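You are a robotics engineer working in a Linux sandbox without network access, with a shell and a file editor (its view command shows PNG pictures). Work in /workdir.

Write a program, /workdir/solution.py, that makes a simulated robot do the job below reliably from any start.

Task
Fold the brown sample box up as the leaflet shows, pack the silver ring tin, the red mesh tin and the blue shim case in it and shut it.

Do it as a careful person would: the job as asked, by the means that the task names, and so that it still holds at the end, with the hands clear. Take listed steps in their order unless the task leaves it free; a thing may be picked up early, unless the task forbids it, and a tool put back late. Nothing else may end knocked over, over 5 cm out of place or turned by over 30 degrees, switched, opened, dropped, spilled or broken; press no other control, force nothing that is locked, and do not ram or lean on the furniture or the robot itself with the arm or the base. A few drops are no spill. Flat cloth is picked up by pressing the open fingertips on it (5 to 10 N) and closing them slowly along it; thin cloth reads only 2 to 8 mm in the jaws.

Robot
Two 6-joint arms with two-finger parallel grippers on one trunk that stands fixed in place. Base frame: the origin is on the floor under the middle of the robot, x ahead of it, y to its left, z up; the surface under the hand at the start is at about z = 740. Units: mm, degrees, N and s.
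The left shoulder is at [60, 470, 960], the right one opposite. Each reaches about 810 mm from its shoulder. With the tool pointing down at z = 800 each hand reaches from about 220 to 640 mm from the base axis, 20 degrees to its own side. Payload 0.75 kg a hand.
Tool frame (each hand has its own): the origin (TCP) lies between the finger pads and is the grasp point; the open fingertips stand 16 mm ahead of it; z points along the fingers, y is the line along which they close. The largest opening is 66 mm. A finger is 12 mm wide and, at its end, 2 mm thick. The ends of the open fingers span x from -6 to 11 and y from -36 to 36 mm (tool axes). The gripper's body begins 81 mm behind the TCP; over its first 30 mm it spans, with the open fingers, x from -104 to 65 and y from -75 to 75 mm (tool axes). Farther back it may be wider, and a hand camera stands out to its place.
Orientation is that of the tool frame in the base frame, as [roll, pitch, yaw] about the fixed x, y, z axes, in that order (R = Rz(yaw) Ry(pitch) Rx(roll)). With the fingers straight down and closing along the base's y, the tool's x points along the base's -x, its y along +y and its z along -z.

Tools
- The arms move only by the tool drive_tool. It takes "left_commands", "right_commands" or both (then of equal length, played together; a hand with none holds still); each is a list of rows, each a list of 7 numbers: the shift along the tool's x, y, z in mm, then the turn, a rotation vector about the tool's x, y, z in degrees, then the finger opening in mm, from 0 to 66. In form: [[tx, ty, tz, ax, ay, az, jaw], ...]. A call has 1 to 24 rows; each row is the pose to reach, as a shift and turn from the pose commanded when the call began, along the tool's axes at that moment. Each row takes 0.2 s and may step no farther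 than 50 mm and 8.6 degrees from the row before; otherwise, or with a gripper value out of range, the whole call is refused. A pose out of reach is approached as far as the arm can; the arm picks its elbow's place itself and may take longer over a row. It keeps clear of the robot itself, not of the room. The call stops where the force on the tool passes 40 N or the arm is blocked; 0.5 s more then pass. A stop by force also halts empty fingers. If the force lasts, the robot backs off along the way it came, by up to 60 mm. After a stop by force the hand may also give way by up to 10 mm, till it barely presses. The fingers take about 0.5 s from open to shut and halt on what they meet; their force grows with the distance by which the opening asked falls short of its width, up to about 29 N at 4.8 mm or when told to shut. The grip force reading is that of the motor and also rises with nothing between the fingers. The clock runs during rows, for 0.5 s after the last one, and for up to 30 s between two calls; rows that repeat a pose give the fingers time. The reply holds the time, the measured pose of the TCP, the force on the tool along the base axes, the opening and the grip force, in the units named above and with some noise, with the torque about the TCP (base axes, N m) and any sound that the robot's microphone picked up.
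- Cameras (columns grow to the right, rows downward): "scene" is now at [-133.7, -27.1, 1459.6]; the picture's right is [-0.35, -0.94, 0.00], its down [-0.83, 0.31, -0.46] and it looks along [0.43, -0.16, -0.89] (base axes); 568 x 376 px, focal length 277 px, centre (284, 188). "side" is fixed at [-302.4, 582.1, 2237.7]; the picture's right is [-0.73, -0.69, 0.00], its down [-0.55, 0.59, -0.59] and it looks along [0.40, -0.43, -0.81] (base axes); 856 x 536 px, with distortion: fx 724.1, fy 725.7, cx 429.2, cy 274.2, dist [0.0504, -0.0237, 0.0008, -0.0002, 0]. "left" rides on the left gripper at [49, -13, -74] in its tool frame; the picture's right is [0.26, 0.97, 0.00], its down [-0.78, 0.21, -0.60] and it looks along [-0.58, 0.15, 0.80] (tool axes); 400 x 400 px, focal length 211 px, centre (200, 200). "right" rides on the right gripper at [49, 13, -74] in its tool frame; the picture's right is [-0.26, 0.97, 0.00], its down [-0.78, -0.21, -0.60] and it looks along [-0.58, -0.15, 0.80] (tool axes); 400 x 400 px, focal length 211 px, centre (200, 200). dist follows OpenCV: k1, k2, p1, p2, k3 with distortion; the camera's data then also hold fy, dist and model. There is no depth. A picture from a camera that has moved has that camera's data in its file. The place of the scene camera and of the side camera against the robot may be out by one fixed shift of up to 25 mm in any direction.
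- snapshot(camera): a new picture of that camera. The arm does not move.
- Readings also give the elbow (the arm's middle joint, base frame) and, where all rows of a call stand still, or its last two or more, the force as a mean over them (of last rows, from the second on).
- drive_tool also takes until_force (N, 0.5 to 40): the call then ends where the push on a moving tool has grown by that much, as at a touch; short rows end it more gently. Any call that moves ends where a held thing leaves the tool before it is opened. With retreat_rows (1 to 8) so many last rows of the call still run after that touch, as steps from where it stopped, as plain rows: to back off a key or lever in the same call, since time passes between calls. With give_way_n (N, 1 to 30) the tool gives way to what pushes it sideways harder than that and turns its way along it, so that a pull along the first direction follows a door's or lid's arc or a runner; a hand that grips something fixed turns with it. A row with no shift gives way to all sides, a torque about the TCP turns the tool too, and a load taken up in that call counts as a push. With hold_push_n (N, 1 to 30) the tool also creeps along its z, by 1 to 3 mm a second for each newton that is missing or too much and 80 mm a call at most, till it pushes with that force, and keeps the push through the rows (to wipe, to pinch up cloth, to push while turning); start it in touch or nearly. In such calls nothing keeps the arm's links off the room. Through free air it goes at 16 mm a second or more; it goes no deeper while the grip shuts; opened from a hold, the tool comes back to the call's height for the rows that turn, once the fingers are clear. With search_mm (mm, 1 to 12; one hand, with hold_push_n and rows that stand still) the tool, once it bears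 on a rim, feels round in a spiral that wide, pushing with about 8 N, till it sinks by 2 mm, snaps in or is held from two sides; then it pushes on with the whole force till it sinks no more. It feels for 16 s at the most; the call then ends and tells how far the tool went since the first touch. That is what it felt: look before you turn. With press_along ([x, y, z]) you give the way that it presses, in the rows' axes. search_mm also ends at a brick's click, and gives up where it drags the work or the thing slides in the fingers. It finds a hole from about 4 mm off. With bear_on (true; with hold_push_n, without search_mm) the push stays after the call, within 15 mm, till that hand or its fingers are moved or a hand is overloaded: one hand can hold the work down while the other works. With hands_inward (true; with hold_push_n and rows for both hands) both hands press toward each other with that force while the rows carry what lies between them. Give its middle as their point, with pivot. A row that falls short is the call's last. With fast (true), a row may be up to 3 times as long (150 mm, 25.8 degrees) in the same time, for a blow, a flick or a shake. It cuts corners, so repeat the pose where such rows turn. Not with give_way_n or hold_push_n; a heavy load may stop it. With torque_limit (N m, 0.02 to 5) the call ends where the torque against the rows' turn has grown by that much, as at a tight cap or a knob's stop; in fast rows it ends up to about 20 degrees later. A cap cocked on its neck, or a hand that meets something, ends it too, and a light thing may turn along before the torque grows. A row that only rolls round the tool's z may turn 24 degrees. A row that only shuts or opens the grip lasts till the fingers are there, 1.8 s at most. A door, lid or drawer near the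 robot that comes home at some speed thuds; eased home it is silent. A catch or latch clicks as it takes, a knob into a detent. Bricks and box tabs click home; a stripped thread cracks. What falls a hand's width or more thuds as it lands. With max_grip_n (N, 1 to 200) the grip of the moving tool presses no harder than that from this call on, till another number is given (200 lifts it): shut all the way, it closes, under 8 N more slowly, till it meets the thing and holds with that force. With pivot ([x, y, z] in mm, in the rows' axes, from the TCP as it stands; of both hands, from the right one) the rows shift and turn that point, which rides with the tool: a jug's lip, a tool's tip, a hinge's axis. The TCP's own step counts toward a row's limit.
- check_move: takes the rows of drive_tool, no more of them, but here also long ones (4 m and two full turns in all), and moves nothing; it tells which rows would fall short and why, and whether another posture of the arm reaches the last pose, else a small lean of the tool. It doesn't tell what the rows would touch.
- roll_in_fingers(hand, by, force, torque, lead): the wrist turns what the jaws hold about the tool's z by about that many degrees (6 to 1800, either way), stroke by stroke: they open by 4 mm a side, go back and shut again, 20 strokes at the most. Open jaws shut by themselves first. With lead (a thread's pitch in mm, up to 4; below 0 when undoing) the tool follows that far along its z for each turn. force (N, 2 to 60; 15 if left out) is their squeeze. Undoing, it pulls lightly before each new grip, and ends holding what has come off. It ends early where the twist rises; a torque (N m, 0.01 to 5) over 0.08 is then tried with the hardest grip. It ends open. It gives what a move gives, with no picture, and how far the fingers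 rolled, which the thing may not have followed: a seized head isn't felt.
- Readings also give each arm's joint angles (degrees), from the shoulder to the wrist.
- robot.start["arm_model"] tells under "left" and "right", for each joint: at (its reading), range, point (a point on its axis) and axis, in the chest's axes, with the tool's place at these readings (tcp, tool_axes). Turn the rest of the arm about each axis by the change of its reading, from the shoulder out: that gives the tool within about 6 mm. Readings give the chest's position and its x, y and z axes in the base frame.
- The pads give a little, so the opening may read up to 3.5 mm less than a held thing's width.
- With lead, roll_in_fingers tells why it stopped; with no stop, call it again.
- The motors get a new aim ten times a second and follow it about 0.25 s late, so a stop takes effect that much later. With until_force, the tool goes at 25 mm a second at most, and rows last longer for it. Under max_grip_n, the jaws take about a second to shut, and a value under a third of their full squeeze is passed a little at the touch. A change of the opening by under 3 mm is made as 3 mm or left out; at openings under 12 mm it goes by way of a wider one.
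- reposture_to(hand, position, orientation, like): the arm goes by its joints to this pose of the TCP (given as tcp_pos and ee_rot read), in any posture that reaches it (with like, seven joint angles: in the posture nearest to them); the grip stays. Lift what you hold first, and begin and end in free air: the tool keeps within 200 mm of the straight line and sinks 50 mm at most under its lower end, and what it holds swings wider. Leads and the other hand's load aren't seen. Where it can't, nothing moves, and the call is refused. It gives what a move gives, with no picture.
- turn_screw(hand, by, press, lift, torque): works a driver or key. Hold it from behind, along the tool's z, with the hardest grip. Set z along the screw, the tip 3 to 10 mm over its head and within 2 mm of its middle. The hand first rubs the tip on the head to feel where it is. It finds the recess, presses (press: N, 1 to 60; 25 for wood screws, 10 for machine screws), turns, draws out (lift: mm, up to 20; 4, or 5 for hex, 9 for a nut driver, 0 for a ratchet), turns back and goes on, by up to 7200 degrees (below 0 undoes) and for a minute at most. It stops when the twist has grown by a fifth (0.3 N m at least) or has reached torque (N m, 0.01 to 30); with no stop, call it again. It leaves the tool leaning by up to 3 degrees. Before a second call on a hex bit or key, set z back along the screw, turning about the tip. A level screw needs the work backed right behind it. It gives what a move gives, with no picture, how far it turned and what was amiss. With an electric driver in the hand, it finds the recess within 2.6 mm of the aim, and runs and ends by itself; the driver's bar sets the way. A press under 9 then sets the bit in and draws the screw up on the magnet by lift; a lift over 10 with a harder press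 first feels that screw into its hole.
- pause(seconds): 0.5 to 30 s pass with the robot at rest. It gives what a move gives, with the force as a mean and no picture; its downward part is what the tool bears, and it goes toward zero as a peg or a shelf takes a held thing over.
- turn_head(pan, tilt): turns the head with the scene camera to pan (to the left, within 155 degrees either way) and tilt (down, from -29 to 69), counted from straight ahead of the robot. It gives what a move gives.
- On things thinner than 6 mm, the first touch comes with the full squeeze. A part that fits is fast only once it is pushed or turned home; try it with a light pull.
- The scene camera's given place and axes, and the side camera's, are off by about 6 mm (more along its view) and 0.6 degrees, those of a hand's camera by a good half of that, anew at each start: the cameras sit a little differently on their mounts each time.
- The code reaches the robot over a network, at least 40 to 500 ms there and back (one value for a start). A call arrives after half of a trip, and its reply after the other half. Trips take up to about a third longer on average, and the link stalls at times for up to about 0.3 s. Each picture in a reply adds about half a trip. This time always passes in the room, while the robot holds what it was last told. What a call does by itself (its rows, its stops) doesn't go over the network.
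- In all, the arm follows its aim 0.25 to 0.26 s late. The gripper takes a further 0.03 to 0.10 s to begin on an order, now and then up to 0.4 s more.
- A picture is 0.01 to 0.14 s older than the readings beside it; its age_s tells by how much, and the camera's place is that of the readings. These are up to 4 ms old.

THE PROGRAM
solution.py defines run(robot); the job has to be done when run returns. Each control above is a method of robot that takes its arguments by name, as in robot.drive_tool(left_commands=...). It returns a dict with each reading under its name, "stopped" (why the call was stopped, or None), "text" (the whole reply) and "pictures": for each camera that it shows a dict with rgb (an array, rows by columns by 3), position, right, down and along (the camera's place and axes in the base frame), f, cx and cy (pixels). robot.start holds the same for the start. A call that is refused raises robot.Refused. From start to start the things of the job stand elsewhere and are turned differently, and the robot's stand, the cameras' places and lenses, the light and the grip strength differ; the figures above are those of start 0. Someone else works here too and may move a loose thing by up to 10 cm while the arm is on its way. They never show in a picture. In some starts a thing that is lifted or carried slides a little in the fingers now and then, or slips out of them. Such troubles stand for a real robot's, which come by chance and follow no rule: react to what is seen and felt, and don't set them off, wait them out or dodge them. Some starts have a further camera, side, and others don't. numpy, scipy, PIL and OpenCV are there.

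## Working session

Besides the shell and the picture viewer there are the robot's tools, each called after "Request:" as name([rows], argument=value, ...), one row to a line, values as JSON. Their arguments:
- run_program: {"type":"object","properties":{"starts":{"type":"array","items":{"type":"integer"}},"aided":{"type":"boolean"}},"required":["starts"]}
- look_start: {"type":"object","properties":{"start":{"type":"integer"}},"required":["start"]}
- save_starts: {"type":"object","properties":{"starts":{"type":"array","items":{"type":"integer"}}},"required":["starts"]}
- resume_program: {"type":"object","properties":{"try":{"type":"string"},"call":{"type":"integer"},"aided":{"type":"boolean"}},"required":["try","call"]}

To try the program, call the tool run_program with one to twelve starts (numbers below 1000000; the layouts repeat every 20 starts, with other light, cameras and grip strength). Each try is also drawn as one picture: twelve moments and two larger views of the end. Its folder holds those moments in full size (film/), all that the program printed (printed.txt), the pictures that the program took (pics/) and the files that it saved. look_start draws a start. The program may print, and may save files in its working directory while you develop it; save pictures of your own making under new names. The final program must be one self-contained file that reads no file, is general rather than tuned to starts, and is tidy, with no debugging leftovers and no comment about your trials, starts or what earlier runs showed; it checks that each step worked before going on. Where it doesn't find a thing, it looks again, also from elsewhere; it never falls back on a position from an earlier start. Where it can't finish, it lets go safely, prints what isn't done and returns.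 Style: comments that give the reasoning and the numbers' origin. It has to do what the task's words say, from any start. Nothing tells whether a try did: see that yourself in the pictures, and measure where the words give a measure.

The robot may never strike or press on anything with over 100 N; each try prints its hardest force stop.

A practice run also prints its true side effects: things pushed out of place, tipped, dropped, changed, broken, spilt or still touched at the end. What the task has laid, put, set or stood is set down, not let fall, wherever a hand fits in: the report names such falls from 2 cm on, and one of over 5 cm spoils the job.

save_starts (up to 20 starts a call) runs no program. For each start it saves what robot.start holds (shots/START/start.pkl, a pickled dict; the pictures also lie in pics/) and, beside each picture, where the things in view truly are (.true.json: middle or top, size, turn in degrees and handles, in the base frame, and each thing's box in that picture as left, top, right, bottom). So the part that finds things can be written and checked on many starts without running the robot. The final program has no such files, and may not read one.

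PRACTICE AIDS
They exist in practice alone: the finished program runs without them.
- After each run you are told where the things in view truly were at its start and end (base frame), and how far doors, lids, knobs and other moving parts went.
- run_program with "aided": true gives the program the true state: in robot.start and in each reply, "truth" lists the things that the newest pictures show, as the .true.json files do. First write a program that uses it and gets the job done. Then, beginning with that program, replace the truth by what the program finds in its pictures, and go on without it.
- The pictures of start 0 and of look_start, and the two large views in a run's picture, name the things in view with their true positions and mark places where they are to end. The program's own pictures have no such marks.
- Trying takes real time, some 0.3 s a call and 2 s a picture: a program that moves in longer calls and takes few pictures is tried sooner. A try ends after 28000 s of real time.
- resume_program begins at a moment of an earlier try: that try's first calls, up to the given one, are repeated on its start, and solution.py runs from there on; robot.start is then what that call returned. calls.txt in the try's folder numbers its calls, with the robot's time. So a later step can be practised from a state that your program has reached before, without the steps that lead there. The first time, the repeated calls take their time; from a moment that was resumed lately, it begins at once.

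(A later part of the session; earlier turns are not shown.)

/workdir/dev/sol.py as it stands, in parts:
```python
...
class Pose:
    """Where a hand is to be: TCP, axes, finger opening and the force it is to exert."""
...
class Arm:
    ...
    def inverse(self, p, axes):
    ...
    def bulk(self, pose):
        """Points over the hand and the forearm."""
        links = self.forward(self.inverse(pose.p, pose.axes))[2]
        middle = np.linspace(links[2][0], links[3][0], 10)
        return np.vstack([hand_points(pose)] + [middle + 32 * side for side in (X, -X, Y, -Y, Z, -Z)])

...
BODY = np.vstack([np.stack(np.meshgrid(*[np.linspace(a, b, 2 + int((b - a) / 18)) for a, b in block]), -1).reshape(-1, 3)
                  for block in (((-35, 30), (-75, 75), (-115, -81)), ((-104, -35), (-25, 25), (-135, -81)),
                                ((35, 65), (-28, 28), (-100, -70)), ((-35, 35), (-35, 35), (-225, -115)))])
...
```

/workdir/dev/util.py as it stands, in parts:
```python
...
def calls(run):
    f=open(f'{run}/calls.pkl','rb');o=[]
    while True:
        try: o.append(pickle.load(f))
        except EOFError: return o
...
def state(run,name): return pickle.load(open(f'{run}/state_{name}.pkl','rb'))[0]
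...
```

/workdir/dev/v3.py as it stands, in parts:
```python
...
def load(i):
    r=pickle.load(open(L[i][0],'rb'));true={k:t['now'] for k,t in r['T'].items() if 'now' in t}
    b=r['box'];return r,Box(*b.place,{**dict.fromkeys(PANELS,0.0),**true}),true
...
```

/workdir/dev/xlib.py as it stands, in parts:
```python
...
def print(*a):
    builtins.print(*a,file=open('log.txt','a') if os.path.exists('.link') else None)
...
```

```bash
cd /workdir; cat src/66_fold.py
```

```text
    # ---- folding

    def across_hinge(self, name, finger, lean, sideways=0.0):
        """Tool axes for work on a panel with a level hinge, `finger` being the outer, lower
        one. `lean` tips the hand outward, `sideways` along the hinge. Gives axes and finger."""
        outward = self.box.yaw + heading(PANELS[name].way)
        return turn(level(outward), sideways) @ tool(outward - 90 * finger, lean, outward), finger

    def kink(self, arm, name, along, axes, finger, stages):
        """Start a fold on flat card. No fingertip fits under it, so one is stood on the
        bench, pushed against the cut edge and swung up: friction takes the edge along.
        A stage holds the angles to which the creases bend and the lifting force that takes."""
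        rig, flat = self.rig, self.box.but(**dict.fromkeys(stages[0][0], 0.0))
        outward, width = flat.way(name), 40.3 if name == "inner" else PANELS[name].width

        def at(box, shift, force=NO_FORCE):
            return tip_at(box.on(name, width, along) + shift, axes, FOLD_JAW, finger, force)
        beside = at(flat, 5 * outward + (2 * abs(axes[2, 1]) + 5 * abs(axes[2, 0]) - CARD / 2) * Z)
        self.travel(arm, beside.but(9 * Z), height=min(TABLE + 100, arm.aim.p[2]))
        rig.settle(arm)
        rig.move(arm, beside.but(-2 * Z), step=3)
        show(arm, "bench")
        # The touch shows at what height the readings put the bench.
        level_error = (arm.true_pose().tip(finger)[2] - TABLE - CARD / 2) * Z
        path = [at(flat, level_error, -f * EDGE_PUSH * outward - down * Z) for f, down in
                zip((0.1, 0.2, 0.3, 0.4, 0.5, 0.6, 0.7, 0.85, 1, 1, 1, 1), (4, 5, 5, 5, 5, 5, 5, 5, 5, 5, 3, 1))]
        box, lift = flat, 0.0
        for (angles, next_lift), shares in zip(stages, (np.linspace(0.1, 1, 17) ** 1.6, np.linspace(0.15, 1, 7))):
            for f in shares:
                bent = box.but(**{crease: box.angles[crease] * (1 - f) + f * angle for crease, angle in angles.items()})
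                up = lift + (next_lift - lift) * min(4 * f, 1)
                path.append(at(bent, level_error, up * bent.normal(name) - EDGE_PUSH * bent.way(name)))
            box, lift = bent, next_lift
        rig.play({arm: path})
        show(arm, "kinked")
        rig.pause(3)
        clear = path[-1].but(force=NO_FORCE)
        rig.move(arm, clear, beside.but(10 * outward).at_height(clear.p[2]), step=6)
        show(arm, "let go")
        self.box = self.box.sprung(stages[-1][0])

    def start_fold(self, arm, name, along, axes, finger, stages, ranges):
        """Kink a panel until a finger can surely get under its edge."""
        for tries_left in (3, 2, 1, 0):
            if self.box.on(name, PANELS[name].width)[2] > TABLE + 13:
                return
            if not tries_left:
                raise Trouble(f"the {name} did not come up")
            self.kink(arm, name, along, axes, finger, stages)
            self.gauge(self.rig.picture(arm), ranges)

    def behind(self, box, name, along, axes, finger, newtons=0.0):
        """Pose in which the outer finger bears on a panel of `box`, `overlap` short of its
        edge: with its face on the edge at first, later with its tip on the card."""
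        outward, way = turn(Z, box.yaw) @ PANELS[name].way, box.way(name)
        overlap = 14 if name == "inner" else 12
        slope = 85 - np.degrees(np.arcsin(-axes[:, 2] @ outward))
        if wrap(heading([way @ outward, way[2]]) - 120) + 120 < slope:
            way = cos(slope) * outward + sin(slope) * Z
        point = box.on(name, PANELS[name].width, along, -CARD / 2) - overlap * way
        point[2] = max(point[2], TABLE + 3 + 5 * abs(axes[2, 0]))
        return tip_at(point, axes, FOLD_JAW, finger, newtons * box.normal(name))

    def fold_over(self, arm, name, along, hand, stages, seconds=SETTING_TIME, pin=None):
        """Take a started fold through stages of (crease angles, force on the panel, the hand's
        lean), and hold it at the last while the creases set. They spring back by two fifths.
        `pin` is what holds the box down, if that has to wait until the finger is in place."""
        rig, box, (_, newtons, lean) = self.rig, self.box, stages[0]
        path = [self.behind(box, name, along, *hand(lean))]
        for angles, next_newtons, next_lean in stages[1:]:
            steps = box.folding(angles)
            path += [self.behind(between, name, along, *hand(lean + (next_lean - lean) * k / len(steps)),
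                                 newtons + (next_newtons - newtons) * min(k / 4, 1)) for k, between in enumerate(steps, 1)]
            box, newtons, lean = steps[-1], next_newtons, next_lean
        outward = turn(Z, box.yaw) @ PANELS[name].way
        if pin:
            finger = hand(lean)[1]
            wide = tip_at(path[0].tip(finger), path[0].axes, OPEN, finger)
            edge = self.box.but(base=0, **{name: 0}).on(name, PANELS[name].width, along)
            self.travel(arm, wide.but(((edge - wide.tip(finger)) @ outward + 10) * outward), step=10)
            rig.move(arm, wide, wide, step=8)
            rig.settle(arm)
            show(arm, "under")
            pin()
            show(arm, "pinned")
            path[:0] = [tip_at(wide.tip(finger), wide.axes, jaw, finger) for jaw in (60, 55, 50, 45)]
        else:
            self.travel(arm, path[0].but(14 * outward), height=path[0].p[2] + 30, step=8)
        rig.move(arm, *path, path[-1], step=8)
        show(arm, "folded")
        if pin:
            rig.home_in(arm)
            show(arm, "homed")
        rig.pause(seconds)
        show(arm, "held")
        folded = {crease: max(0.45 * box.angles[crease], self.box.angles[crease] - 5) for crease in stages[-1][0]}
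        back = [self.behind(between, name, along, *hand(lean)) for between in box.folding(folded, 10)]
        rig.move(arm, *back, back[-1].but(10 * outward + 30 * Z), step=12)
        show(arm, "released")
        self.box = self.box.sprung(stages[-1][0])

    def raise_side(self, arm):
        name, s, holder = f"{arm.name} side", arm.side, self.other(arm)
        self.to_folding_place()
        self.hold(holder, [(-15, -25 * s)], 24, 6 * level(self.box.yaw + 90 * s))
        self.measure(arm, {name: (0, 100)}, 0, 110 * s)
        self.start_fold(arm, name, -15, *self.across_hinge(name, s, 45), [({name: 45}, 5.5)], {name: (0, 60)})
        self.fold_over(arm, name, -15, partial(self.across_hinge, name, s), [({}, 0, 45), ({name: 140}, 9, 45)])
        # The ears ride on the base meanwhile, which leaves them bent back a little.
        self.box = self.box.but(**{f"{arm.name} {end} ear": -12 for end in ("front", "back")})
        self.measure(arm, {name: (0, 110)}, 0, 90 * s)
        self.let_go(holder)
        if self.box.angles[name] < 68:
            raise Trouble(f"the {name} does not stand")

    def straighten_side(self, arm):
        """Folding the ears pushes the side out, which lifts them; a nudge stands it up again."""
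        name = f"{arm.name} side"
        self.fold_over(arm, name, -15, partial(self.across_hinge, name, arm.side), [({}, 0, 35), ({name: 95}, 3.5, 35)], 2)

    def against_ear(self, arm, name, angle, face, lean, newtons=0.0):
        """Shut fingers against the outside of an ear at this angle. Pushed high up, the ear
        would tip the side wall in and dig into the base; so the hand leans out, the tip
        touches low and far from the hinge, and it slides a little inward and up as it goes."""
        box, done = self.box.but(**{name: angle}), np.clip((angle - 50) / 80, 0, 1)
        normal = unit(box.normal(name) * (1, 1, 0))
        contact = box.on(name, PANELS[name].width - 12 - 7 * done, 0, -CARD / 2)
        contact[2] = TABLE + 14 + 9 * done
        tilt = lean * level(heading(arm.shoulder - contact))
        tilt = tilt - normal * max(20 + tilt @ normal, 0) * (1 - done)
        # The hand turns with the ear, but only over the range that the wrist's roll has room for.
        facing = self.box.but(**{name: max(angle, 0)}).normal(name)
        axes = tool(heading(facing) + face, np.linalg.norm(tilt), heading(tilt))
        pose = tip_at(contact, axes, 0, force=newtons * normal)
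        points = finger_points(pose)
        return pose.but(-((points[points[:, 2] < TABLE + 42] - contact) @ normal).max() * normal)

    def swing_ear(self, arm, name, angle):
        rig, start = self.rig, self.box.angles[name]
        angles = np.linspace(start - 22, angle, 2 + int((angle - start + 22) / 6))
        (lean, face), path = self.choose(arm, product((0, 8, 16, 24, 32), (0, 180)), lambda lean, face: [
            self.against_ear(arm, name, a, face, lean, 2.5 * np.clip((a - start) / 40, 0, 1)) for a in angles])
        self.travel(arm, path[0], height=TABLE + 85, step=12)
        rig.move(arm, *path, path[-1])
        show(arm, "ear folded", lean, face, angle)
        rig.pause(SETTING_TIME)
        show(arm, "ear held")
        back = [self.against_ear(arm, name, a, face, lean) for a in np.arange(angle, 0.5 * angle, -6)]
        rig.move(arm, *back, back[-1].but(45 * Z), step=12)
        show(arm, "ear released")
        self.box = self.box.sprung({name: angle})

    def let_go(self, holder):
        self.go_home(self.other(holder))
        self.lift_off(holder)
        self.go_home(holder)

    def fold_ear(self, arm, end):
        holder, name, side = self.other(arm), f"{arm.name} {end} ear", f"{arm.name} side"
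        u, ranges = PANELS[name].hinge[0], {side: (50, 105), name: (-20, 115)}
        self.to_folding_place()
        self.hold(holder, [(-1.4 * u, -35 * arm.side)], 10)
        self.measure(arm, ranges, u, 80 * arm.side)
        if self.box.angles[name] < 75:
            self.swing_ear(arm, name, 138)
            self.measure(arm, ranges, u, 80 * arm.side)
        if end == "back" and self.box.angles[side] < 83:
            self.straighten_side(arm)
            self.measure(arm, {side: ranges[side]}, 0, 80 * arm.side)
        self.let_go(holder)
        if self.box.angles[name] < 72 or (end == "back" and self.box.angles[side] < 80):
            raise Trouble(f"the {name} does not stay in")

    def at_front(self, u, height, lean, jaw, finger=-1, push=(0, 0), aside=1.0):
        """The right hand across the front wall, off to its own side to leave the left one room.
        Finger -1 is the outer one; `push` is inward and upward."""
        axes, _ = self.across_hinge("front", -1, lean, -11 * aside)
        return tip_at(self.box.point(u, -15 - 27 * aside, height), axes, jaw, finger,
                      push[0] * level(self.box.yaw) + push[1] * Z)

    def hold_for_front(self):
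        work = [self.at_front(*pose) for pose in ((-112, 5, -25, 0), (-100, 35, -25, 0),
                                                  (-72, 30, 20, 66), (-72, 15, 0, 20), (-72, 70, 0, 20))]
        self.hold(self.left, [(22, 36), (28, 36)], 24, -5 * level(self.box.yaw), work)

    def fold_front(self):
        self.to_front_place()
        self.hold_for_front()
        self.measure(self.right, {"front": (0, 90), "top": (0, 95)}, -70, -40)
        if self.box.angles["top"] < 40:
            self.start_fold(self.right, "inner", -15, *self.across_hinge("front", -1, 17),
                            [({"front": 10, "top": 17, "inner": 13}, 3), ({"front": 0, "top": 48, "inner": 13}, 5)],
                            {"front": (0, 15), "top": (0, 45)})
            save("kinked")
            self.crease_roll()
            save("creased")
        if self.box.angles["front"] < 42:
            self.raise_front()
            save("raised")
        self.lock_front()
        self.box = self.box.but(**TRAY)
        self.let_go(self.left)

    def crease_roll(self):
        rig, arm = self.rig, self.right
        self.travel(arm, self.at_front(-163, 4, 22, 50, aside=0), height=TABLE + 50, step=8)
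        rig.move(arm, self.at_front(-149, 4, 22, 46, push=(3, 0), aside=0),
                 self.at_front(-132, 5, 15, 30, push=(8, 0), aside=0.4), self.at_front(-121, 5, 0, 16, push=(3, -4)), step=4)
        show(arm, "forked")
        rig.move(arm, *[self.at_front(-113, 5, 0, 0, 0, (0, -2))] * 3, max_grip_n=15)
        show(arm, "pinched", rig.reply["right_grip_force"])
        rig.move(arm, self.at_front(-112, 6, -25, 0, 0, (0, -2)), step=4)
        rig.pause(SETTING_TIME)
        show(arm, "held")
        rig.move(arm, self.at_front(-109, 21, -25, 0, 0, (2, 5)), self.at_front(-97, 37, -25, 0, 0, (4, 4)), step=4)
        rig.pause(3)
        show(arm, "lifted")
        rig.move(arm, *[self.at_front(-105, 28, -10, 0, 0)] * 2, *[self.at_front(-105, 28, -10, 30, 0)] * 2,
                 self.at_front(-103, 85, -5, 30, 0), step=10)
        show(arm, "released")
        self.box = self.box.but(front=25, top=54, inner=4)
        self.measure(arm, {"front": (0, 60), "top": (0, 90)}, -70, -40)
        if self.box.angles["top"] < 40:
            raise Trouble("the front wall's top did not take a crease")

    def raise_front(self):
        """Push the front wall upright with the outer finger; the open inner one clears the roll."""
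        rig, arm = self.rig, self.right

        def behind_front(box, newtons):
            angle = max(box.angles["front"], 55)
            u, _, height = box.local(box.on("front", 43, 0, -CARD / 2)) - 11 * vec(-cos(angle), 0, sin(angle))
            return self.at_front(u, max(height, 5), 20, OPEN, -1, (newtons * sin(angle), newtons * cos(angle)))
        boxes = [self.box] + self.box.folding({"front": 85})
        path = [behind_front(box, min(3 * k, 4.5)) for k, box in enumerate(boxes)]
        overhang = max(0, (path[0].tip(-1) - self.box.on("inner", 43)) @ level(self.box.yaw))
        self.travel(arm, path[0].but(-(overhang + 15) * level(self.box.yaw)), height=TABLE + 110, step=10)
        rig.move(arm, *path, path[-1], step=8)
        show(arm, "up")
        rig.pause(SETTING_TIME)
        show(arm, "up")
        back = [behind_front(box, 0) for box in boxes[-1].folding({"front": 45}, 10)]
        rig.move(arm, *back, back[-1].but(-10 * level(self.box.yaw)), back[-1].but(70 * Z), step=12)
        self.box = self.box.sprung({"front": 90})
        self.measure(arm, {"front": (10, 90), "top": (30, 90)}, -70, -40)
        if self.box.angles["front"] < 40:
            raise Trouble("the front wall does not stay up")

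    def caliper(self, box, gap, newtons):
        """The inner fingertip pushing on the inner wall, the outer one `gap` behind the front wall,
        whose crease takes 0.2 N m."""
        rolled = box.angles["top"] + box.angles["inner"]
        outer = box.local(box.on("front", np.interp(rolled, (100, 180), (31, 14)), 0, -CARD / 2))
        inner = box.local(box.on("inner", 32, 0, -CARD / 2))
        lean = min(heading((inner - outer)[::2]), 27)
        outermost = min(outer[0], box.local(box.on("top", 0, 0, -CARD / 2))[0])
        push = newtons * box.normal("inner") @ turn(Z, box.yaw)
        if gap <= 0:
            push[0] = min(push[0] + (200 - push[0] * inner[2] + push[2] * (inner[0] + 69)) / outer[2], 4)
        return self.at_front(inner[0], inner[2], lean, (inner[0] - outermost) / cos(lean) + gap, 1, push[::2])

    def lock_front(self):
        rig, arm, box = self.rig, self.right, self.box
        self.travel(arm, self.caliper(box, 12, 0).but(-12 * box.normal("inner")), height=TABLE + 110, step=10)
        for (front, top, inner), gap, newtons in (((70, 78, 10), 8, 3.5), ((90, 67, 8), 0, 2.5), ((90, 88, 14), 0, 6),
                                                  ((90, 94, 42), 0, 8)):
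            steps = box.folding({"front": front, "top": top, "inner": inner})
            rig.move(arm, *[self.caliper(between, gap, newtons) for between in steps], step=8, max_grip_n=200)
            show(arm, "roll")
            box = steps[-1]
            if inner < 12:
                rig.home_in(arm)
        for _ in range(3):
            if self.click_home():
                return
        raise Trouble("the tabs did not click home")

    def click_home(self):
        """The tabs scrape over the base, which takes a pinch at the very foot of the wall. Pushed
        down while the pinch eases, they catch in their slots; a press on the top drives them home."""
        rig, arm, heard = self.rig, self.right, self.rig.clicks
        low = self.at_front(-58.5, 7, 0, 26, 0, (0, -7))
        rig.move(arm, low.at_height(arm.aim.p[2]).but(force=arm.aim.force), low, low, low, step=4)
        show(arm, "low")
        pinch = self.at_front(-65.5, 7, 0, 0, 0, (0, -5))
        rig.move(arm, *[pinch] * 6, *[pinch.but(force=-28 * Z)] * 2, step=2, max_grip_n=200)
        show(arm, "pinched", rig.reply["right_grip_force"])
        rig.move(arm, *[pinch.but(force=-14 * Z)] * 5, max_grip_n=12)
        show(arm, "eased", rig.reply["right_grip_force"])
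        free = pinch.but(jaw=24)
        rig.move(arm, *[free] * 3, free.but(52 * Z, force=NO_FORCE), step=10)
        show(arm, "free")
        top = self.at_front(-63.5, 47, 0, 0, 0)
        rig.move(arm, *[top.but(10 * Z)] * 3, top, *[top.but(force=-30 * Z)] * 3, top, top.but(12 * Z), step=4)
        show(arm, "pressed")
        return rig.clicks > heard
```

```bash
cd /workdir; cat src/68_lid.py
```

```text
    # ---- the lid

    def on_front(self, box, height, jaw, aside=0):
        """The right hand astride the locked front wall, upright or leant `aside` to the right."""
        yaw = box.yaw + (-90 if aside else 90)
        return tip_at(box.point(-65.7, -15 - aside, height), tool(yaw, aside, box.yaw - 90), jaw)

    def drag(self, goal):
        """Take the tray by its front wall and slide it to a place."""
        rig, arm = self.rig, self.right
        for mm, degrees in ((12, 4.5), (9, 3.5), (11, 4), (12, 4.5), (12, 4.5)):
            self.find_box(arm)
            if self.box.near(goal, mm, degrees):
                return
            self.travel(arm, self.on_front(self.box, 28, 34), step=12)
            rig.move(arm, *[arm.aim.but(jaw=0)] * 2, max_grip_n=15)
            rig.move(arm, *[self.on_front(self.box.but(place), 28, 0) for place in np.linspace(self.box.place, goal, 12)])
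            rig.home_in(arm)
            show(arm, "dragged")
            self.box = self.box.but(goal)
            self.release_tray()
        raise Trouble("the tray could not be slid into reach")

    @staticmethod
    def astride_lid(arm, finger, lean, edge, box, newtons=0.0, jaw=OPEN, overlap=17):
        """Open fingers astride the lid's side edge, `edge` from its middle, with `finger` behind it."""
        along = -sin(lean) * level(box.yaw + 90 * arm.side) - cos(lean) * Z
        axes = fork_axes(along, arm.side * finger * np.cross(box.way("lid"), along))
        tip = box.on("lid", 85, arm.side * edge, -CARD / 2) + overlap * along
        tip[2] = max(tip[2], TABLE + 2)
        return tip_at(tip, axes, jaw, finger, newtons * box.normal("lid"))

    def fork_for_lid(self, arm, edge, boxes):
        outward = level(self.box.yaw + 90 * arm.side)
        option, _ = self.choose(arm, product((1, -1), (48, 42, 36)), lambda finger, lean: [
            self.astride_lid(arm, finger, lean, edge, box).but(out * outward)
            for box, out in [(boxes[0], 26)] + [(box, 0) for box in boxes]])
        note("fork", option)
        return partial(self.astride_lid, arm, *option, edge)

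    def grip_tray(self, aside=0):
        pose = self.on_front(self.box, 28, 34, aside)
        self.travel(self.right, pose.but(-30 * pose.axes[:, 2]))
        self.rig.move(self.right, pose, pose, step=8)
        self.rig.move(self.right, *[pose.but(jaw=0)] * 2, max_grip_n=22)

    def crease_back(self):
        self.drag(FLAP_PLACE)
        rig, arm, box = self.rig, self.left, self.box
        outward, ups = level(box.yaw + 90), box.but(back=6).folding({"back": 90, "lid": 7}, 5)
        self.grip_tray()
        fork = self.fork_for_lid(arm, 121.7, ups)
        upright, edge, tilt = self.right.aim, box.point(-70.5, 0), turn(-outward, 10)
        rig.move(self.right, Pose(edge + tilt @ (upright.p - edge), tilt @ upright.axes, 0), step=3)
        show(self.right, "tilted")
        under = fork(box.but(back=6))
        self.travel(arm, under.but(28 * outward + 25 * Z))
        rig.move(arm, under.but(22 * outward), under, step=10)
        show(arm, "under")
        rig.move(self.right, upright.but(force=-3 * Z), step=3)
        show(arm, "lowered")
        rig.move(arm, *[fork(b, min(k / 2, 2.2)) for k, b in enumerate(ups)])
        show(arm, "raised")
        downs = [fork(b, np.interp(b.angles["back"], (30, 50), (-1.5, 0)), 16, 12)
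                 for b in ups[-1].folding({"back": 4, "lid": 0}, 6)]
        rig.move(arm, *downs, downs[-1])
        show(arm, "laid back")
        free = fork(box.but(back=5), 0, 50, 12)
        rig.move(arm, free, free, free, free.but(30 * outward + 10 * Z))
        show(arm, "released")
        self.release_tray()
        self.go_home(self.right)
        self.box = box.but(back=12)
        self.measure(arm, {"back": (0, 50)}, 150, 60, 220)
        if self.box.angles["back"] < 7:
            raise Trouble("the lid does not stand off the bench")

    def release_tray(self):
        arm = self.right
        loose = arm.aim.but(jaw=30, force=NO_FORCE)
        self.rig.move(arm, loose, loose, loose, loose.but(-45 * loose.axes[:, 2]), step=10)

    def plan_tab(self, arm, name, alongs, spots):
        """How the hand is to fold a wing or the flap, and where the other one pins the lid."""
        outward = turn(Z, self.box.yaw) @ PANELS[name].way
        (along, sideways, lean, finger), work = self.choose(
            arm, product(alongs, (0, -12, 12, -24, 24), (48, 42, 36), (1, -1)), lambda along, sideways, lean, finger: [
                self.behind(self.box.but(**{name: a}), name, along, *self.across_hinge(name, finger, lean, sideways))
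                .but(out * outward) for a, out in ((25, 30), (25, 0), (60, 0), (110, 0), (160, 0))])
        note(name, along, sideways, lean, finger)
        pose = self.pressing_pose(self.other(arm), [[self.box.point(*spot, CARD)] for spot in spots], (25, 32, 40, 18), work)
        return along, partial(self.across_hinge, name, finger, sideways=sideways), lean, pose

    def fold_tab(self, arm, name, station, least, angle, alongs, spots):
        """Fold a wing or the flap to `angle`, and farther if it then rests under `least`."""
        holder, ranges = self.other(arm), {"back": (0, 27), name: (0, 120)}
        if not self.box.near(station, 12, 4.5):
            self.go_home(self.left)
            self.drag(station)
        for more in (0, 10, 20):
            self.go_home(holder)
            # With the lid pressed flat, the set of the back crease rocks the tray up.
            self.box = self.box.but(base=self.box.angles["back"], **{name: max(self.box.angles[name], 25)})
            along, hand, lean, pose = self.plan_tab(arm, name, alongs, spots)
            try:
                self.fold_over(arm, name, along, hand, [({}, 0, lean), ({name: angle + more}, 6, lean)],
                               pin=partial(self.press, holder, pose, 28, 6 * turn(Z, self.box.yaw) @ PANELS[name].way, 45))
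            finally:
                self.box = self.box.but(base=0)
            self.lift_off(holder)
            self.go_home(holder)
            self.measure(arm, ranges, *PANELS[name].hinge[:2])
            if self.box.angles[name] >= least:
                return
        raise Trouble(f"the {name} does not stay up")

    def fold_wing(self, arm):
        self.fold_tab(arm, f"{arm.name} wing", FLAP_PLACE if arm is self.left else LID_PLACE, 86, 152, (0,),
                      ((180, 5 * arm.side), (195, 0)))

    def fold_flap(self):
        self.fold_tab(self.left, "flap", FLAP_PLACE, 58, 114, (30, 10), ((185, -30), (175, -35)))

    def raise_back(self):
        self.drag(LID_PLACE)
        rig, arm, box = self.rig, self.left, self.box
        outward, ups = level(box.yaw + 90), [box] + box.folding({"back": 90, "lid": 7}, 5)
        self.grip_tray(38)
        fork = self.fork_for_lid(arm, 87, ups)
        under = fork(box).but(-4 * Z)
        self.travel(arm, under.but(24 * outward), step=12)
        rig.move(arm, under, step=8)
        show(arm, "under")
        rig.move(arm, *[fork(b, min(k / 2, 2.4)) for k, b in enumerate(ups)])
        show(arm, "raised")
        rig.pause(SETTING_TIME)
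        downs = [fork(b) for b in ups[-1].folding({"back": 40, "lid": 0}, 6)]
        rig.move(arm, *downs, downs[-1].but(-70 * downs[-1].axes[:, 2]))
        show(arm, "released")
        self.release_tray()
        self.go_home(self.right)
        self.box = box.but(back=47)
        self.measure(arm, {"back": (5, 80)}, 70, 0, 240)
        if self.box.angles["back"] < 30:
            raise Trouble("the back wall does not stay up")

    @staticmethod
    def on_lid(finger, sideways, box, short, jaw, tilt, backward=0.0, down=0.0):
        """One finger on the lid's outside, `short` of its ridge with the flap, the other one `jaw`
        ahead of it. The hand leans `sideways` to the left and by `tilt` toward the back."""
        axes = turn(level(box.yaw + 90), tilt) @ tool(box.yaw - 90 * finger, sideways, box.yaw + 90)
        slope = max(box.angles["back"] + box.angles["lid"], 90 - tilt)
        tip = box.on("lid", PANELS["lid"].width, 0, -CARD / 2) - short * (cos(slope) * level(box.yaw) + sin(slope) * Z)
        return tip_at(tip, axes, jaw, finger, backward * level(box.yaw) - down * Z)

    @staticmethod
    def astride_ridge(box, short, beyond):
        """Opening and tilt that put the other finger on the flap, `beyond` the ridge."""
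        chord = box.on("flap", beyond, 0, -CARD / 2) - box.on("lid", PANELS["lid"].width - short, 0, -CARD / 2)
        return np.linalg.norm(chord), np.degrees(np.arcsin(unit(chord)[2]))

    def shutting(self, finger, sideways):
        """The left hand's poses for shutting the lid, in five parts."""
        at, box = partial(self.on_lid, finger, sideways), self.box
        springy = box.angles["flap"]

        def astride(lid, flap, short, beyond, *force):
            there = box.but(back=89, lid=lid, flap=flap)
            return at(there, short, *self.astride_ridge(there, short, beyond), *force)

        def through(make, *stations):
            return [make(*values) for a, b in zip(stations, stations[1:])
                    for values in np.linspace(a, b, 2 + int(np.abs(np.subtract(a, b)).max() / 4))[1:]]
        ups = box.folding({"back": 90, "lid": 20}, 5)
        jaw, tilt = self.astride_ridge(ups[-1].but(flap=springy + 5), 13, 15)
        over = [at(box, 13, 60, 0).but(14 * level(box.yaw))] + [
            at(b, 13, 60, tilt * (k / len(ups)) ** 2, -min(k, 2.2)) for k, b in enumerate([box] + ups)]
        nest = [at(ups[-1], 13, gap, tilt, -2, 1) for gap in np.linspace(56, jaw, 6)]
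        nest.append(astride(20, springy + 10, 13, 15, -1.5, 3.5))
        lower = through(astride, (20, springy + 10, 13, 15, -1.5, 3.5), (45, springy + 10, 14, 15, -0.5, 3),
                        (66, springy + 5, 18, 15, 0, 2.2))
        bend = through(astride, (66, springy + 5, 18, 15, 0, 2.2), (66, springy + 3, 36, 22, 0, 2.2),
                       (66, 104, 40, 22, 7, 3))
        tuck = through(astride, (66, 104, 40, 22, 7, 3), (72, 104, 40, 22, 7, 3), (78, 100, 40, 20, 6.5, 3))
        return over, nest, lower, bend, tuck

    def backstop(self, lean, tilt):
        """The right hand's shut fingertips against the back wall, high enough that it cannot tip."""
        yaw = self.box.yaw
        return tip_at(self.box.point(76.5, 0, 33), turn(level(yaw + 90), tilt) @ tool(yaw, lean, yaw - 90), 0)

    def shut(self):
        self.go_home(self.right)
        self.measure(self.left, {"back": (25, 90)}, 70, 0, 240)
        rig, arm, holder, box = self.rig, self.left, self.right, self.box
        backward, height = level(box.yaw), box.points()[:, 2].max() + TIP + 12
        self.grip_tray(38)

        def reach(sideways, finger):
            over, nest, *_ = self.shutting(finger, sideways)
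            return [over[0].at_height(height)] + over + nest
        (sideways, finger), _ = self.choose(arm, product((20, 26), (1,)), reach)
        over, nest, lower, bend, tuck = self.shutting(finger, sideways)
        note("ridge", sideways, finger)
        self.travel(arm, over[0], height, step=12)
        rig.move(arm, *over)
        show(arm, "over")
        rig.move(arm, *nest)
        show(arm, "nested")
        self.release_tray()
        self.go_home(holder)
        show(arm, "alone")
        rig.move(arm, *lower)
        show(arm, "lower")
        self.box = box.but(back=89, lid=66)
        option, (stop,) = self.choose(holder, product((35, 42), (15, 20)), lambda *o: [self.backstop(*o)], lower[-1:] + bend + tuck)
        note("backstop", option)
        self.travel(holder, stop.but(12 * backward - 50 * stop.axes[:, 2]), TABLE + 90)
        rig.move(holder, stop.but(12 * backward), stop.but(1 * backward), step=8)
        rig.settle(holder)
        show(holder, "backstop")
        save("backstop")
        for path in (bend, tuck):
            path = rig.line(arm, path, 5)
            rig.play({arm: path, holder: [stop.but(force=-0.7 * (pose.force @ backward) * backward) for pose in path]})
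            show(arm, "tuck"), show(holder, "tuck")
            rig.home_in(holder), rig.home_in(arm)
            show(arm, "homed"), show(holder, "homed")
        at = partial(self.on_lid, finger, sideways)
        entered, flush = box.but(back=88, lid=80), box.but(back=88, lid=93)
        path = rig.line(arm, [at(entered, 40, 50, -8, 0, 3), at(entered, 40, 62, 5, 0, 3), at(flush, 38, 62, 5, 0, 5)], 3)
        rig.play({arm: path, holder: [stop.but(force=-0.7 * (pose.force @ backward) * backward) for pose in path]})
        show(arm, "pressed")
        rig.move(holder, stop.but(10 * backward))
        rig.pause(SETTING_TIME)
        self.lift_off(arm, holder)
        show(arm, "off")
        self.box = box.but(back=88, lid=90, flap=88)
        self.go_home(holder)
        rig.pause(5)
        self.find_box(arm, 0)
        self.measure(arm, {"back": (60, 95), "lid": (30, 95)}, 0, 60, 220)
        if self.box.angles["back"] + self.box.angles["lid"] < 172:
            raise Trouble("the lid does not stay shut")
        self.go_home(arm)
```

```bash
cd /workdir; grep -n -E "!!|fork|laid back|raised|released|under|tilted|lowered" runs/059_start3/log.txt | sed -n 1,200p | grep -n -A6 -B8 "out of reach" | cut -c1-330; python3 - <<'E'
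import pickle
d=pickle.load(open('shots/3/start.pkl','rb'))
print([k for k in d])
E
```

```text
12-162:[267]   !! drive_tool ['stopped in row 3 (right hand): the held thing left the tool; the commanded pose is now the measured one']
13-167:[273]   !! drive_tool ['heard: click, click']
14-174:[292] choose fork_for_lid 8.85 [-1, 42]
15-175:[292] fork (-1, 42)
16-176:[293] tilted r tip [-73.6 -14.2  27.1] err [-3.   0.8 -1.3] F [ 6.5  0.1 -4.1] jaw 8.7 T[309, -183, 754] 50 t9 front=89 inner=87 lbe=83 lfe=90 ls=90 rbe=87 rfe=90 rs=90 top=94
17-177:[296] under l tip [189.   87.4  24. ] err [-5.5  1.6 -0. ] F [1.3 6.6 4.2] jaw 66.1 T[309, -183, 755] 50 t9 front=89 inner=87 lbe=83 lfe=90 ls=90 rbe=87? rfe=90 rs=90 top=94
18-178:[297] lowered l tip [189.5  86.9  24.1] err [-4.9  1.   0.1] F [0.7 8.  4.5] jaw 66.1 T[311, -183, 742] 49 t0 front=90 inner=87 lbe=83 lfe=90 ls=90 lid=2 rbe=87? rfe=90 rs=90 top=94
19-179:[298] raised l tip [ 23.7 115.6 111.7] err [-4.2  0.8 -0.8] F [6.3 5.8 0.7] jaw 66.1 T[310, -181, 744] 50 t2 back=88 front=90 inner=87 lbe=89 lfe=90 ls=90 lw=3 lid=9 rbe=87? rfe=90 rs=90 top=94
20:180:[299]   !! drive_tool ["left hand out of reach, approached as far as the arm can: row 22 (row 22: the arm would meet the robot's body; short by 12.0 mm and 4.0 degrees)"]
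21-181:[299] laid back l tip [191.6 111.4  24.4] err [-5.1  3.7 17. ] F [-0.9  0.8  1.4] jaw 14.8 T[310, -179, 742] 50 t0 back=88? front=89 inner=87 lbe=84 lfe=90 ls=90 lw=7 lid=2 rbe=87? rfe=90 rs=90 top=94
22-182:[300] released l tip [192.2 130.   45.4] err [-3.3  4.8 16.5] F [-1.4 -6.5 -4.1] jaw 49.8 T[310, -179, 742] 50 t0 back=88? front=89 inner=87 lbe=84 lfe=90 ls=90 lid=2 rbe=87 rfe=90 rs=90 top=94
23-191:[308] under l tip [184.5  90.5  23.1] err [-0.5  6.  -2.1] F [0.9 3.3 4.5] jaw 65.7 T[310, -179, 744] 50 t2 back=19 front=89 inner=87 lbe=83 lfe=90? ls=90 lid=2 rbe=87 rfe=90 rs=90? top=92
24-196:[316] released l tip [175.5  96.4  75.1] err [-9.5  5.9 11.3] F [-3.1 -7.4 -5.5] jaw 39.5 T[315, -174, 767] 50 t21 back=20 front=89? inner=87? lbe=83 lfe=90 ls=90 rbe=87 rfe=90? rs=90 top=92
25-203:[324] under l tip [185.3  92.5  21.8] err [ 0.3  8.  -3.3] F [-1.8 -1.6  1.6] jaw 65.7 T[312, -177, 746] 50 t4 back=20 front=89 inner=87 lbe=83 lfe=90? ls=90 lid=2 rbe=87 rfe=90 rs=90? top=92
26-208:[332] released l tip [174.8  93.7  76.4] err [-10.2   4.8  11.9] F [-1.8 -6.5 -5.8] jaw 39.5 T[317, -173, 769] 50 t22 back=21 front=89? inner=87? lbe=83 lfe=90 ls=90 rbe=87 rfe=90? rs=90 top=92
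['stopped', 'text', 'time_s', 'left_tcp_pos', 'left_ee_rot', 'left_wrist_force', 'left_ft_torque', 'left_opening', 'left_grip_force', 'left_joint angles', 'left_elbow', 'right_tcp_pos', 'right_ee_rot', 'right_wrist_force', 'right_ft_torque', 'right_opening', 'right_grip_force', 'right_joint angles', 'right_elbow', 'chest position', 'chest axes', 'head pan, tilt', 'pictures', 'arm_model']
```

```bash
cd /workdir; cat dev/d1.py; cat dev/util.py; cat dev/ed.py; grep -l "robot's body" runs/*/log.txt; grep -h "robot's body" runs/*/log.txt | cut -c1-250 | head
```

```text
"""dry run of whole job over layouts"""
from dry import *
def layout(k):
    T={}
    for f in glob.glob(f'shots/{k}/pics/*.true.json'):
        for t in json.load(open(f))['things']: T[t['name']]=t
    return T
def setup(k):
    j=fresh();T=layout(k);b=T['brown sample box'];j.box=Box(*b['centre'][:2],b['yaw']+90)
    for it in j.items:
        t=T.get(it.name)
        it.place=vec(*t['centre'][:2],t['yaw']+90) if t else vec(290,-400,0)
        it.search=(lambda it:lambda p,c,h,f=0:(it.place.copy(),1.0))(it)
    j.survey=lambda w:None;j.gauge=lambda p,r:None
    old=j.rig.play
    def play(paths,**o):
        old(paths,**o);f=sys._getframe(2)
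        if f.f_code.co_name=='take': f.f_locals['arm'].opening=f.f_locals['item'].width
        if f.f_code.co_name=='click_home': j.rig.clicks+=1
    j.rig.play=play
    for a in j.rig.arms: a.aim=j.home(a);a.joints=a.read=a.reading_for(a.aim);a.commanded=a.command_for(a.aim)
    return j
if __name__=='__main__':
    a,b=map(int,sys.argv[1:3])
    sol.note=lambda *a:print('  ',*a) if a[0] in("choose","travel") and '-v' in sys.argv else None
    for k in [int(x) for x in sys.argv[3:] if x!='-v']:
        j=setup(k);t=time.time();print('LAYOUT',k,j.box.place,[i.place.round() for i in j.items])
        for name,step,*args in j.steps()[a:b+1]:
            if '-v' in sys.argv: print(name)
            try: step(*args)
            except Trouble as e: print('  FAIL',name,e);break
        print('  ->',[i.place.round() for i in j.items],round(time.time()-t));report()
import sys;sys.path.insert(0,'/workdir/dev')
from sol import *
import sol,pickle,glob,json,time
np.set_printoptions(precision=2,suppress=True,linewidth=200)
def calls(run):
    f=open(f'{run}/calls.pkl','rb');o=[]
    while True:
        try: o.append(pickle.load(f))
        except EOFError: return o
def snaps(run,tag=''):
    for f in sorted(glob.glob(f'{run}/snap*.pkl')):
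        r=pickle.load(open(f,'rb'));r['file']=f
        if tag in r['tag']: yield r
def campic(shot): return Picture(shot['rgb'],Camera(vec(*shot['position']),np.stack([shot["right"], shot["down"], shot["along"]], 1),(shot['f'],shot['cx'],shot['cy'])))
def pic(r): return Picture(r['shot']['rgb'],r['camera'],r.get('hands',())) if r['camera'] else campic(r['shot'])
def state(run,name): return pickle.load(open(f'{run}/state_{name}.pkl','rb'))[0]
def sheet(ims,cols,path='/workdir/pics/m1.png'):
    ims=[np.uint8(np.clip(np.nan_to_num(i),0,255)) for i in ims];ims=[i if i.ndim==3 else np.dstack([i]*3) for i in ims]
    h=max(i.shape[0] for i in ims);w=max(i.shape[1] for i in ims);ims=[np.pad(i,((0,h-i.shape[0]),(0,w-i.shape[1]),(0,0))) for i in ims]
    ims+=[ims[0]*0]*(-len(ims)%cols);cv2.imwrite(path,np.vstack([np.hstack(ims[i:i+cols]) for i in range(0,len(ims),cols)])[...,::-1])
def sub(path, old, new, count=1):
    path='/workdir/src/'+path if '/' not in path else path
    s=open(path).read()
    assert s.count(old)>=1, (path, old[:60])
    assert count!=1 or s.count(old)==1, (path, 'multiple', old[:60])
    open(path,'w').write(s.replace(old,new))
def method(path, name, new):
    """replace a whole method/function (with decorator) by new text"""
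    import re
    path='/workdir/src/'+path if '/' not in path else path
    L=open(path).read().split('\n')
    idx=[i for i,l in enumerate(L) if re.match(r'(    )?def '+name+r'\(',l)]
    assert len(idx)==1,(name,idx)
    i=idx[0];ind=len(L[i])-len(L[i].lstrip());k=i+1
    while k<len(L) and (not L[k].strip() or len(L[k])-len(L[k].lstrip())>ind): k+=1
    while not L[k-1].strip(): k-=1
    if L[i-1].strip().startswith('@'): i-=1
    new=new.strip('\n').split('\n') if new.strip() else []
    if not new and k<len(L) and not L[k].strip(): k+=1
    open(path,'w').write('\n'.join(L[:i]+new+L[k:]))
runs/013_start0/log.txt
runs/013_start15/log.txt
runs/013_start6/log.txt
runs/059_start3/log.txt
[61] 760 right hand would fall short: row 8, 9, 10, 11, 12 (row 8: the arm would meet the robot's body; short by 9.0 mm and 0.0 degrees; no clear posture reaches the last pose from here)
[62] 775 right hand would fall short: row 9, 10, 11, 12 (row 9: the arm would meet the robot's body; short by 8.0 mm and 0.0 degrees; no clear posture reaches the last pose from here)
[63] 790 right hand would fall short: row 9, 10, 11, 12 (row 9: the arm would meet the robot's body; short by 6.0 mm and 0.0 degrees; no clear posture reaches the last pose from here)
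[64] 805 right hand would fall short: row 10, 11, 12 (row 10: the arm would meet the robot's body; short by 12.0 mm and 0.0 degrees; no clear posture reaches the last pose from here)
[65] 820 right hand would fall short: row 10, 11, 12 (row 10: the arm would meet the robot's body; short by 6.0 mm and 0.0 degrees; no clear posture reaches the last pose from here)
[56] 760 right hand would fall short: row 7, 8, 9, 10, 11, 12 (row 7: the arm would meet the robot's body; short by 6.0 mm and 0.0 degrees; no clear posture reaches the last pose from here)
[57] 775 right hand would fall short: row 9, 10, 11, 12 (row 9: the arm would meet the robot's body; short by 12.0 mm and 0.0 degrees; no clear posture reaches the last pose from here)
[58] 790 right hand would fall short: row 9, 10, 11, 12 (row 9: the arm would meet the robot's body; short by 9.0 mm and 0.0 degrees; no clear posture reaches the last pose from here)
[59] 805 right hand would fall short: row 9, 10, 11, 12 (row 9: the arm would meet the robot's body; short by 5.0 mm and 0.0 degrees; no clear posture reaches the last pose from here)
[60] 820 right hand would fall short: row 10, 11, 12 (row 10: the arm would meet the robot's body; short by 9.0 mm and 0.0 degrees; no clear posture reaches the last pose from here)
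```

```bash
cd /workdir; cat > dev/t1.py <<'E'
from util import *
for st in (3,1,2,5,6):
    run=f'runs/059_start{st}';j=state(run,'s08');C={c[0]:c for c in calls(run)}
    n=[int(l[1:l.index(']')]) for l in open(run+'/log.txt') if 'laid back' in l][0]
    print(st,[l.strip() for l in open(run+'/log.txt') if '] fork (' in l],j.left.offset)
    jo,going,trim,com,aim=C[n][2][0]
    for name,p in (('true',aim),('commanded',Pose(*com,aim.jaw))):
        B=j.left.bulk(p);m=np.maximum(B[:,0]-178,B[:,2]-845);i=np.argsort(m)[:1]
        hb=p.p+BODY@p.axes.T
        print('  ',name,p.p,'closest',B[i],m[i],'tool',(B[i]-p.p)@p.axes,'minx',B[B[:,0].argmin()], j.left.inverse(p.p,p.axes))
E
python3 dev/t1.py; grep -n -B12 "760 right hand would" runs/013_start0/log.txt | head -30; ls runs/013_start0; sed -n 55,70p runs/013_start0/calls.txt | cut -c1-300
```

```text
3 ['[292] fork (-1, 42)', '[432] fork (1, 42)'] [ 1.27 -0.14 -0.42 -3.08  1.74 -1.59]
   true [345.71  43.18 759.13] closest [[193.51  36.6  839.49]] [15.51] tool [[-104.  -25. -135.]] minx [ 136.43  268.13 1162.65] [-61.76  37.2  111.03 118.78  16.5  -43.71]
   commanded [333.06  33.89 759.21] closest [[180.03  39.85 838.02]] [2.03] tool [[-104.  -25. -135.]] minx [ 132.66  266.77 1163.27] [-62.75  37.05 110.96 121.95  14.73 -42.45]
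1 ['[321] fork (-1, 36)', '[395] fork (1, 42)'] [ 0.21 -0.07 -0.21  1.01 -0.03  1.81]
   true [347.89  42.02 759.56] closest [[202.76  30.4  851.58]] [24.76] tool [[-104.  -25. -135.]] minx [ 139.93  271.51 1164.07] [-60.58  36.84 107.21  82.06  11.82  -6.11]
   commanded [348.21  42.34 761.05] closest [[205.58  26.82 856.35]] [27.58] tool [[-104.  -25. -135.]] minx [ 139.77  272.41 1165.04] [-60.51  36.6  107.27  81.16  11.78  -8.15]
2 ['[296] fork (-1, 36)', '[386] fork (1, 42)'] [-0.22 -0.45  0.38 -0.97 -0.7  -0.02]
   true [345.5   43.26 759.56] closest [[200.42  31.04 851.58]] [22.42] tool [[-104.  -25. -135.]] minx [ 138.58  271.69 1164.98] [-60.85  36.62 107.74  83.22  12.08  -7.72]
   commanded [352.86  43.99 761.63] closest [[206.11  31.06 850.86]] [28.11] tool [[-104.  -25. -135.]] minx [ 140.57  272.24 1164.44] [-60.35  36.75 107.22  84.3   12.72  -7.91]
5 ['[309] fork (-1, 36)', '[405] fork (1, 42)'] [ 0.66 -0.27  0.59 -1.31 -0.33 -2.82]
   true [346.2   43.77 759.56] closest [[201.18  30.86 851.58]] [23.18] tool [[-104.  -25. -135.]] minx [ 138.77  271.75 1164.94] [-60.81  36.63 107.71  83.05  12.21  -7.73]
   commanded [347.07  37.19 764.32] closest [[198.    31.5  850.42]] [20.] tool [[-104.  -25. -135.]] minx [ 137.37  271.17 1165.13] [-61.18  36.58 106.99  84.46  12.46  -5.17]
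6 ['[330] fork (-1, 42)', '[408] fork (1, 42)'] [ 0.75 -0.13  0.35 -0.92  1.24  1.61]
   true [349.53  42.02 759.13] closest [[197.26  37.43 839.49]] [19.26] tool [[-104.  -25. -135.]] minx [ 139.1   268.7  1161.76] [-61.1   37.42 110.48 120.27  15.7  -44.02]
   commanded [345.54  31.86 763.75] closest [[194.59  30.76 846.68]] [16.59] tool [[-104.  -25. -135.]] minx [ 137.14  268.33 1162.46] [-61.58  37.25 109.54 121.28  14.44 -45.93]
8-[24] view right 119 [-0.3  1.  -0.2] [ 344.5 -151.1   12.9]
9-[25] right [-0.6 -1.2  0.9 -1.8 -2.7 -1.4] [ 3.   2.3 -2.5  0.   0.1  0. ] [1.1 0.5 1.3 0.6 0.9 1.1 1. ]
10-[31] view left 174 [ 5.3 30.8  8.7] [ 337.6 -145.2   14.1]
11-[33] view left 123 [-0.1 -3.2 -0.5] [ 339.3 -145.8   13.8]
12-[35] view left 139 [ 0.4 -0.9  0.8] [ 339.7 -145.6   13.8]
13-[37] view left 110 [ 1.8 -0.   0.8] [ 339.4 -145.2   13.8]
14-[39] view left 161 [ 0.3 -0.3  1. ] [ 339.2 -144.6   13.9]
15-[41] view left 91 [-0.9 -2.6  1.9] [ 338.1 -143.1   14.1]
16-[44] view left 130 [ 0.9 -0.5  0.6] [ 338.2 -142.5   14.1]
17-[45] left [ 1.  -0.9 -0.2 -2.2 -0.1  0.6] [-1.2 -1.1  2.  -0.1  0.1  0.1] [1.  0.6 1.6 0.6 0.7 1.6 1.  0.7 0.9 0.9 0.6 0.5 1.  0.8]
18-[45] === saved calibrate call 45 t 97.1 T[336, -141, 741] 14 t0 
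19-[59] === saved closeups call 59 t 122.7 T[336, -141, 741] 14 t0 
20:[61] 760 right hand would fall short: row 8, 9, 10, 11, 12 (row 8: the arm would meet the robot's body; short by 9.0 mm and 0.0 degrees; no clear posture reaches the last pose from here)
calls.pkl
calls.txt
film
film.png
log.txt
pics
printed.txt
snap0006.pkl
snap0008.pkl
snap0010.pkl
snap0012.pkl
snap0014.pkl
snap0016.pkl
snap0018.pkl
snap0020.pkl
snap0022.pkl
snap0024.pkl
snap0027.pkl
snap0029.pkl
snap0031.pkl
snap0033.pkl
snap0035.pkl
snap0037.pkl
snap0039.pkl
snap0041.pkl
snap0044.pkl
snap0047.pkl
snap0049.pkl
snap0051.pkl
snap0053.pkl
snap0055.pkl
snap0057.pkl
solution.py
state_calibrate.pkl
state_closeups.pkl
state_get_ready.pkl
state_plate.pkl
55 111.9 s snapshot
56 113.8 s drive_tool
57 114.1 s snapshot
58 118.5 s drive_tool
59 122.7 s drive_tool
60 127.5 s drive_tool
61 127.7 s check_move
62 128.0 s check_move
63 128.2 s check_move
64 128.5 s check_move
65 128.8 s check_move
```

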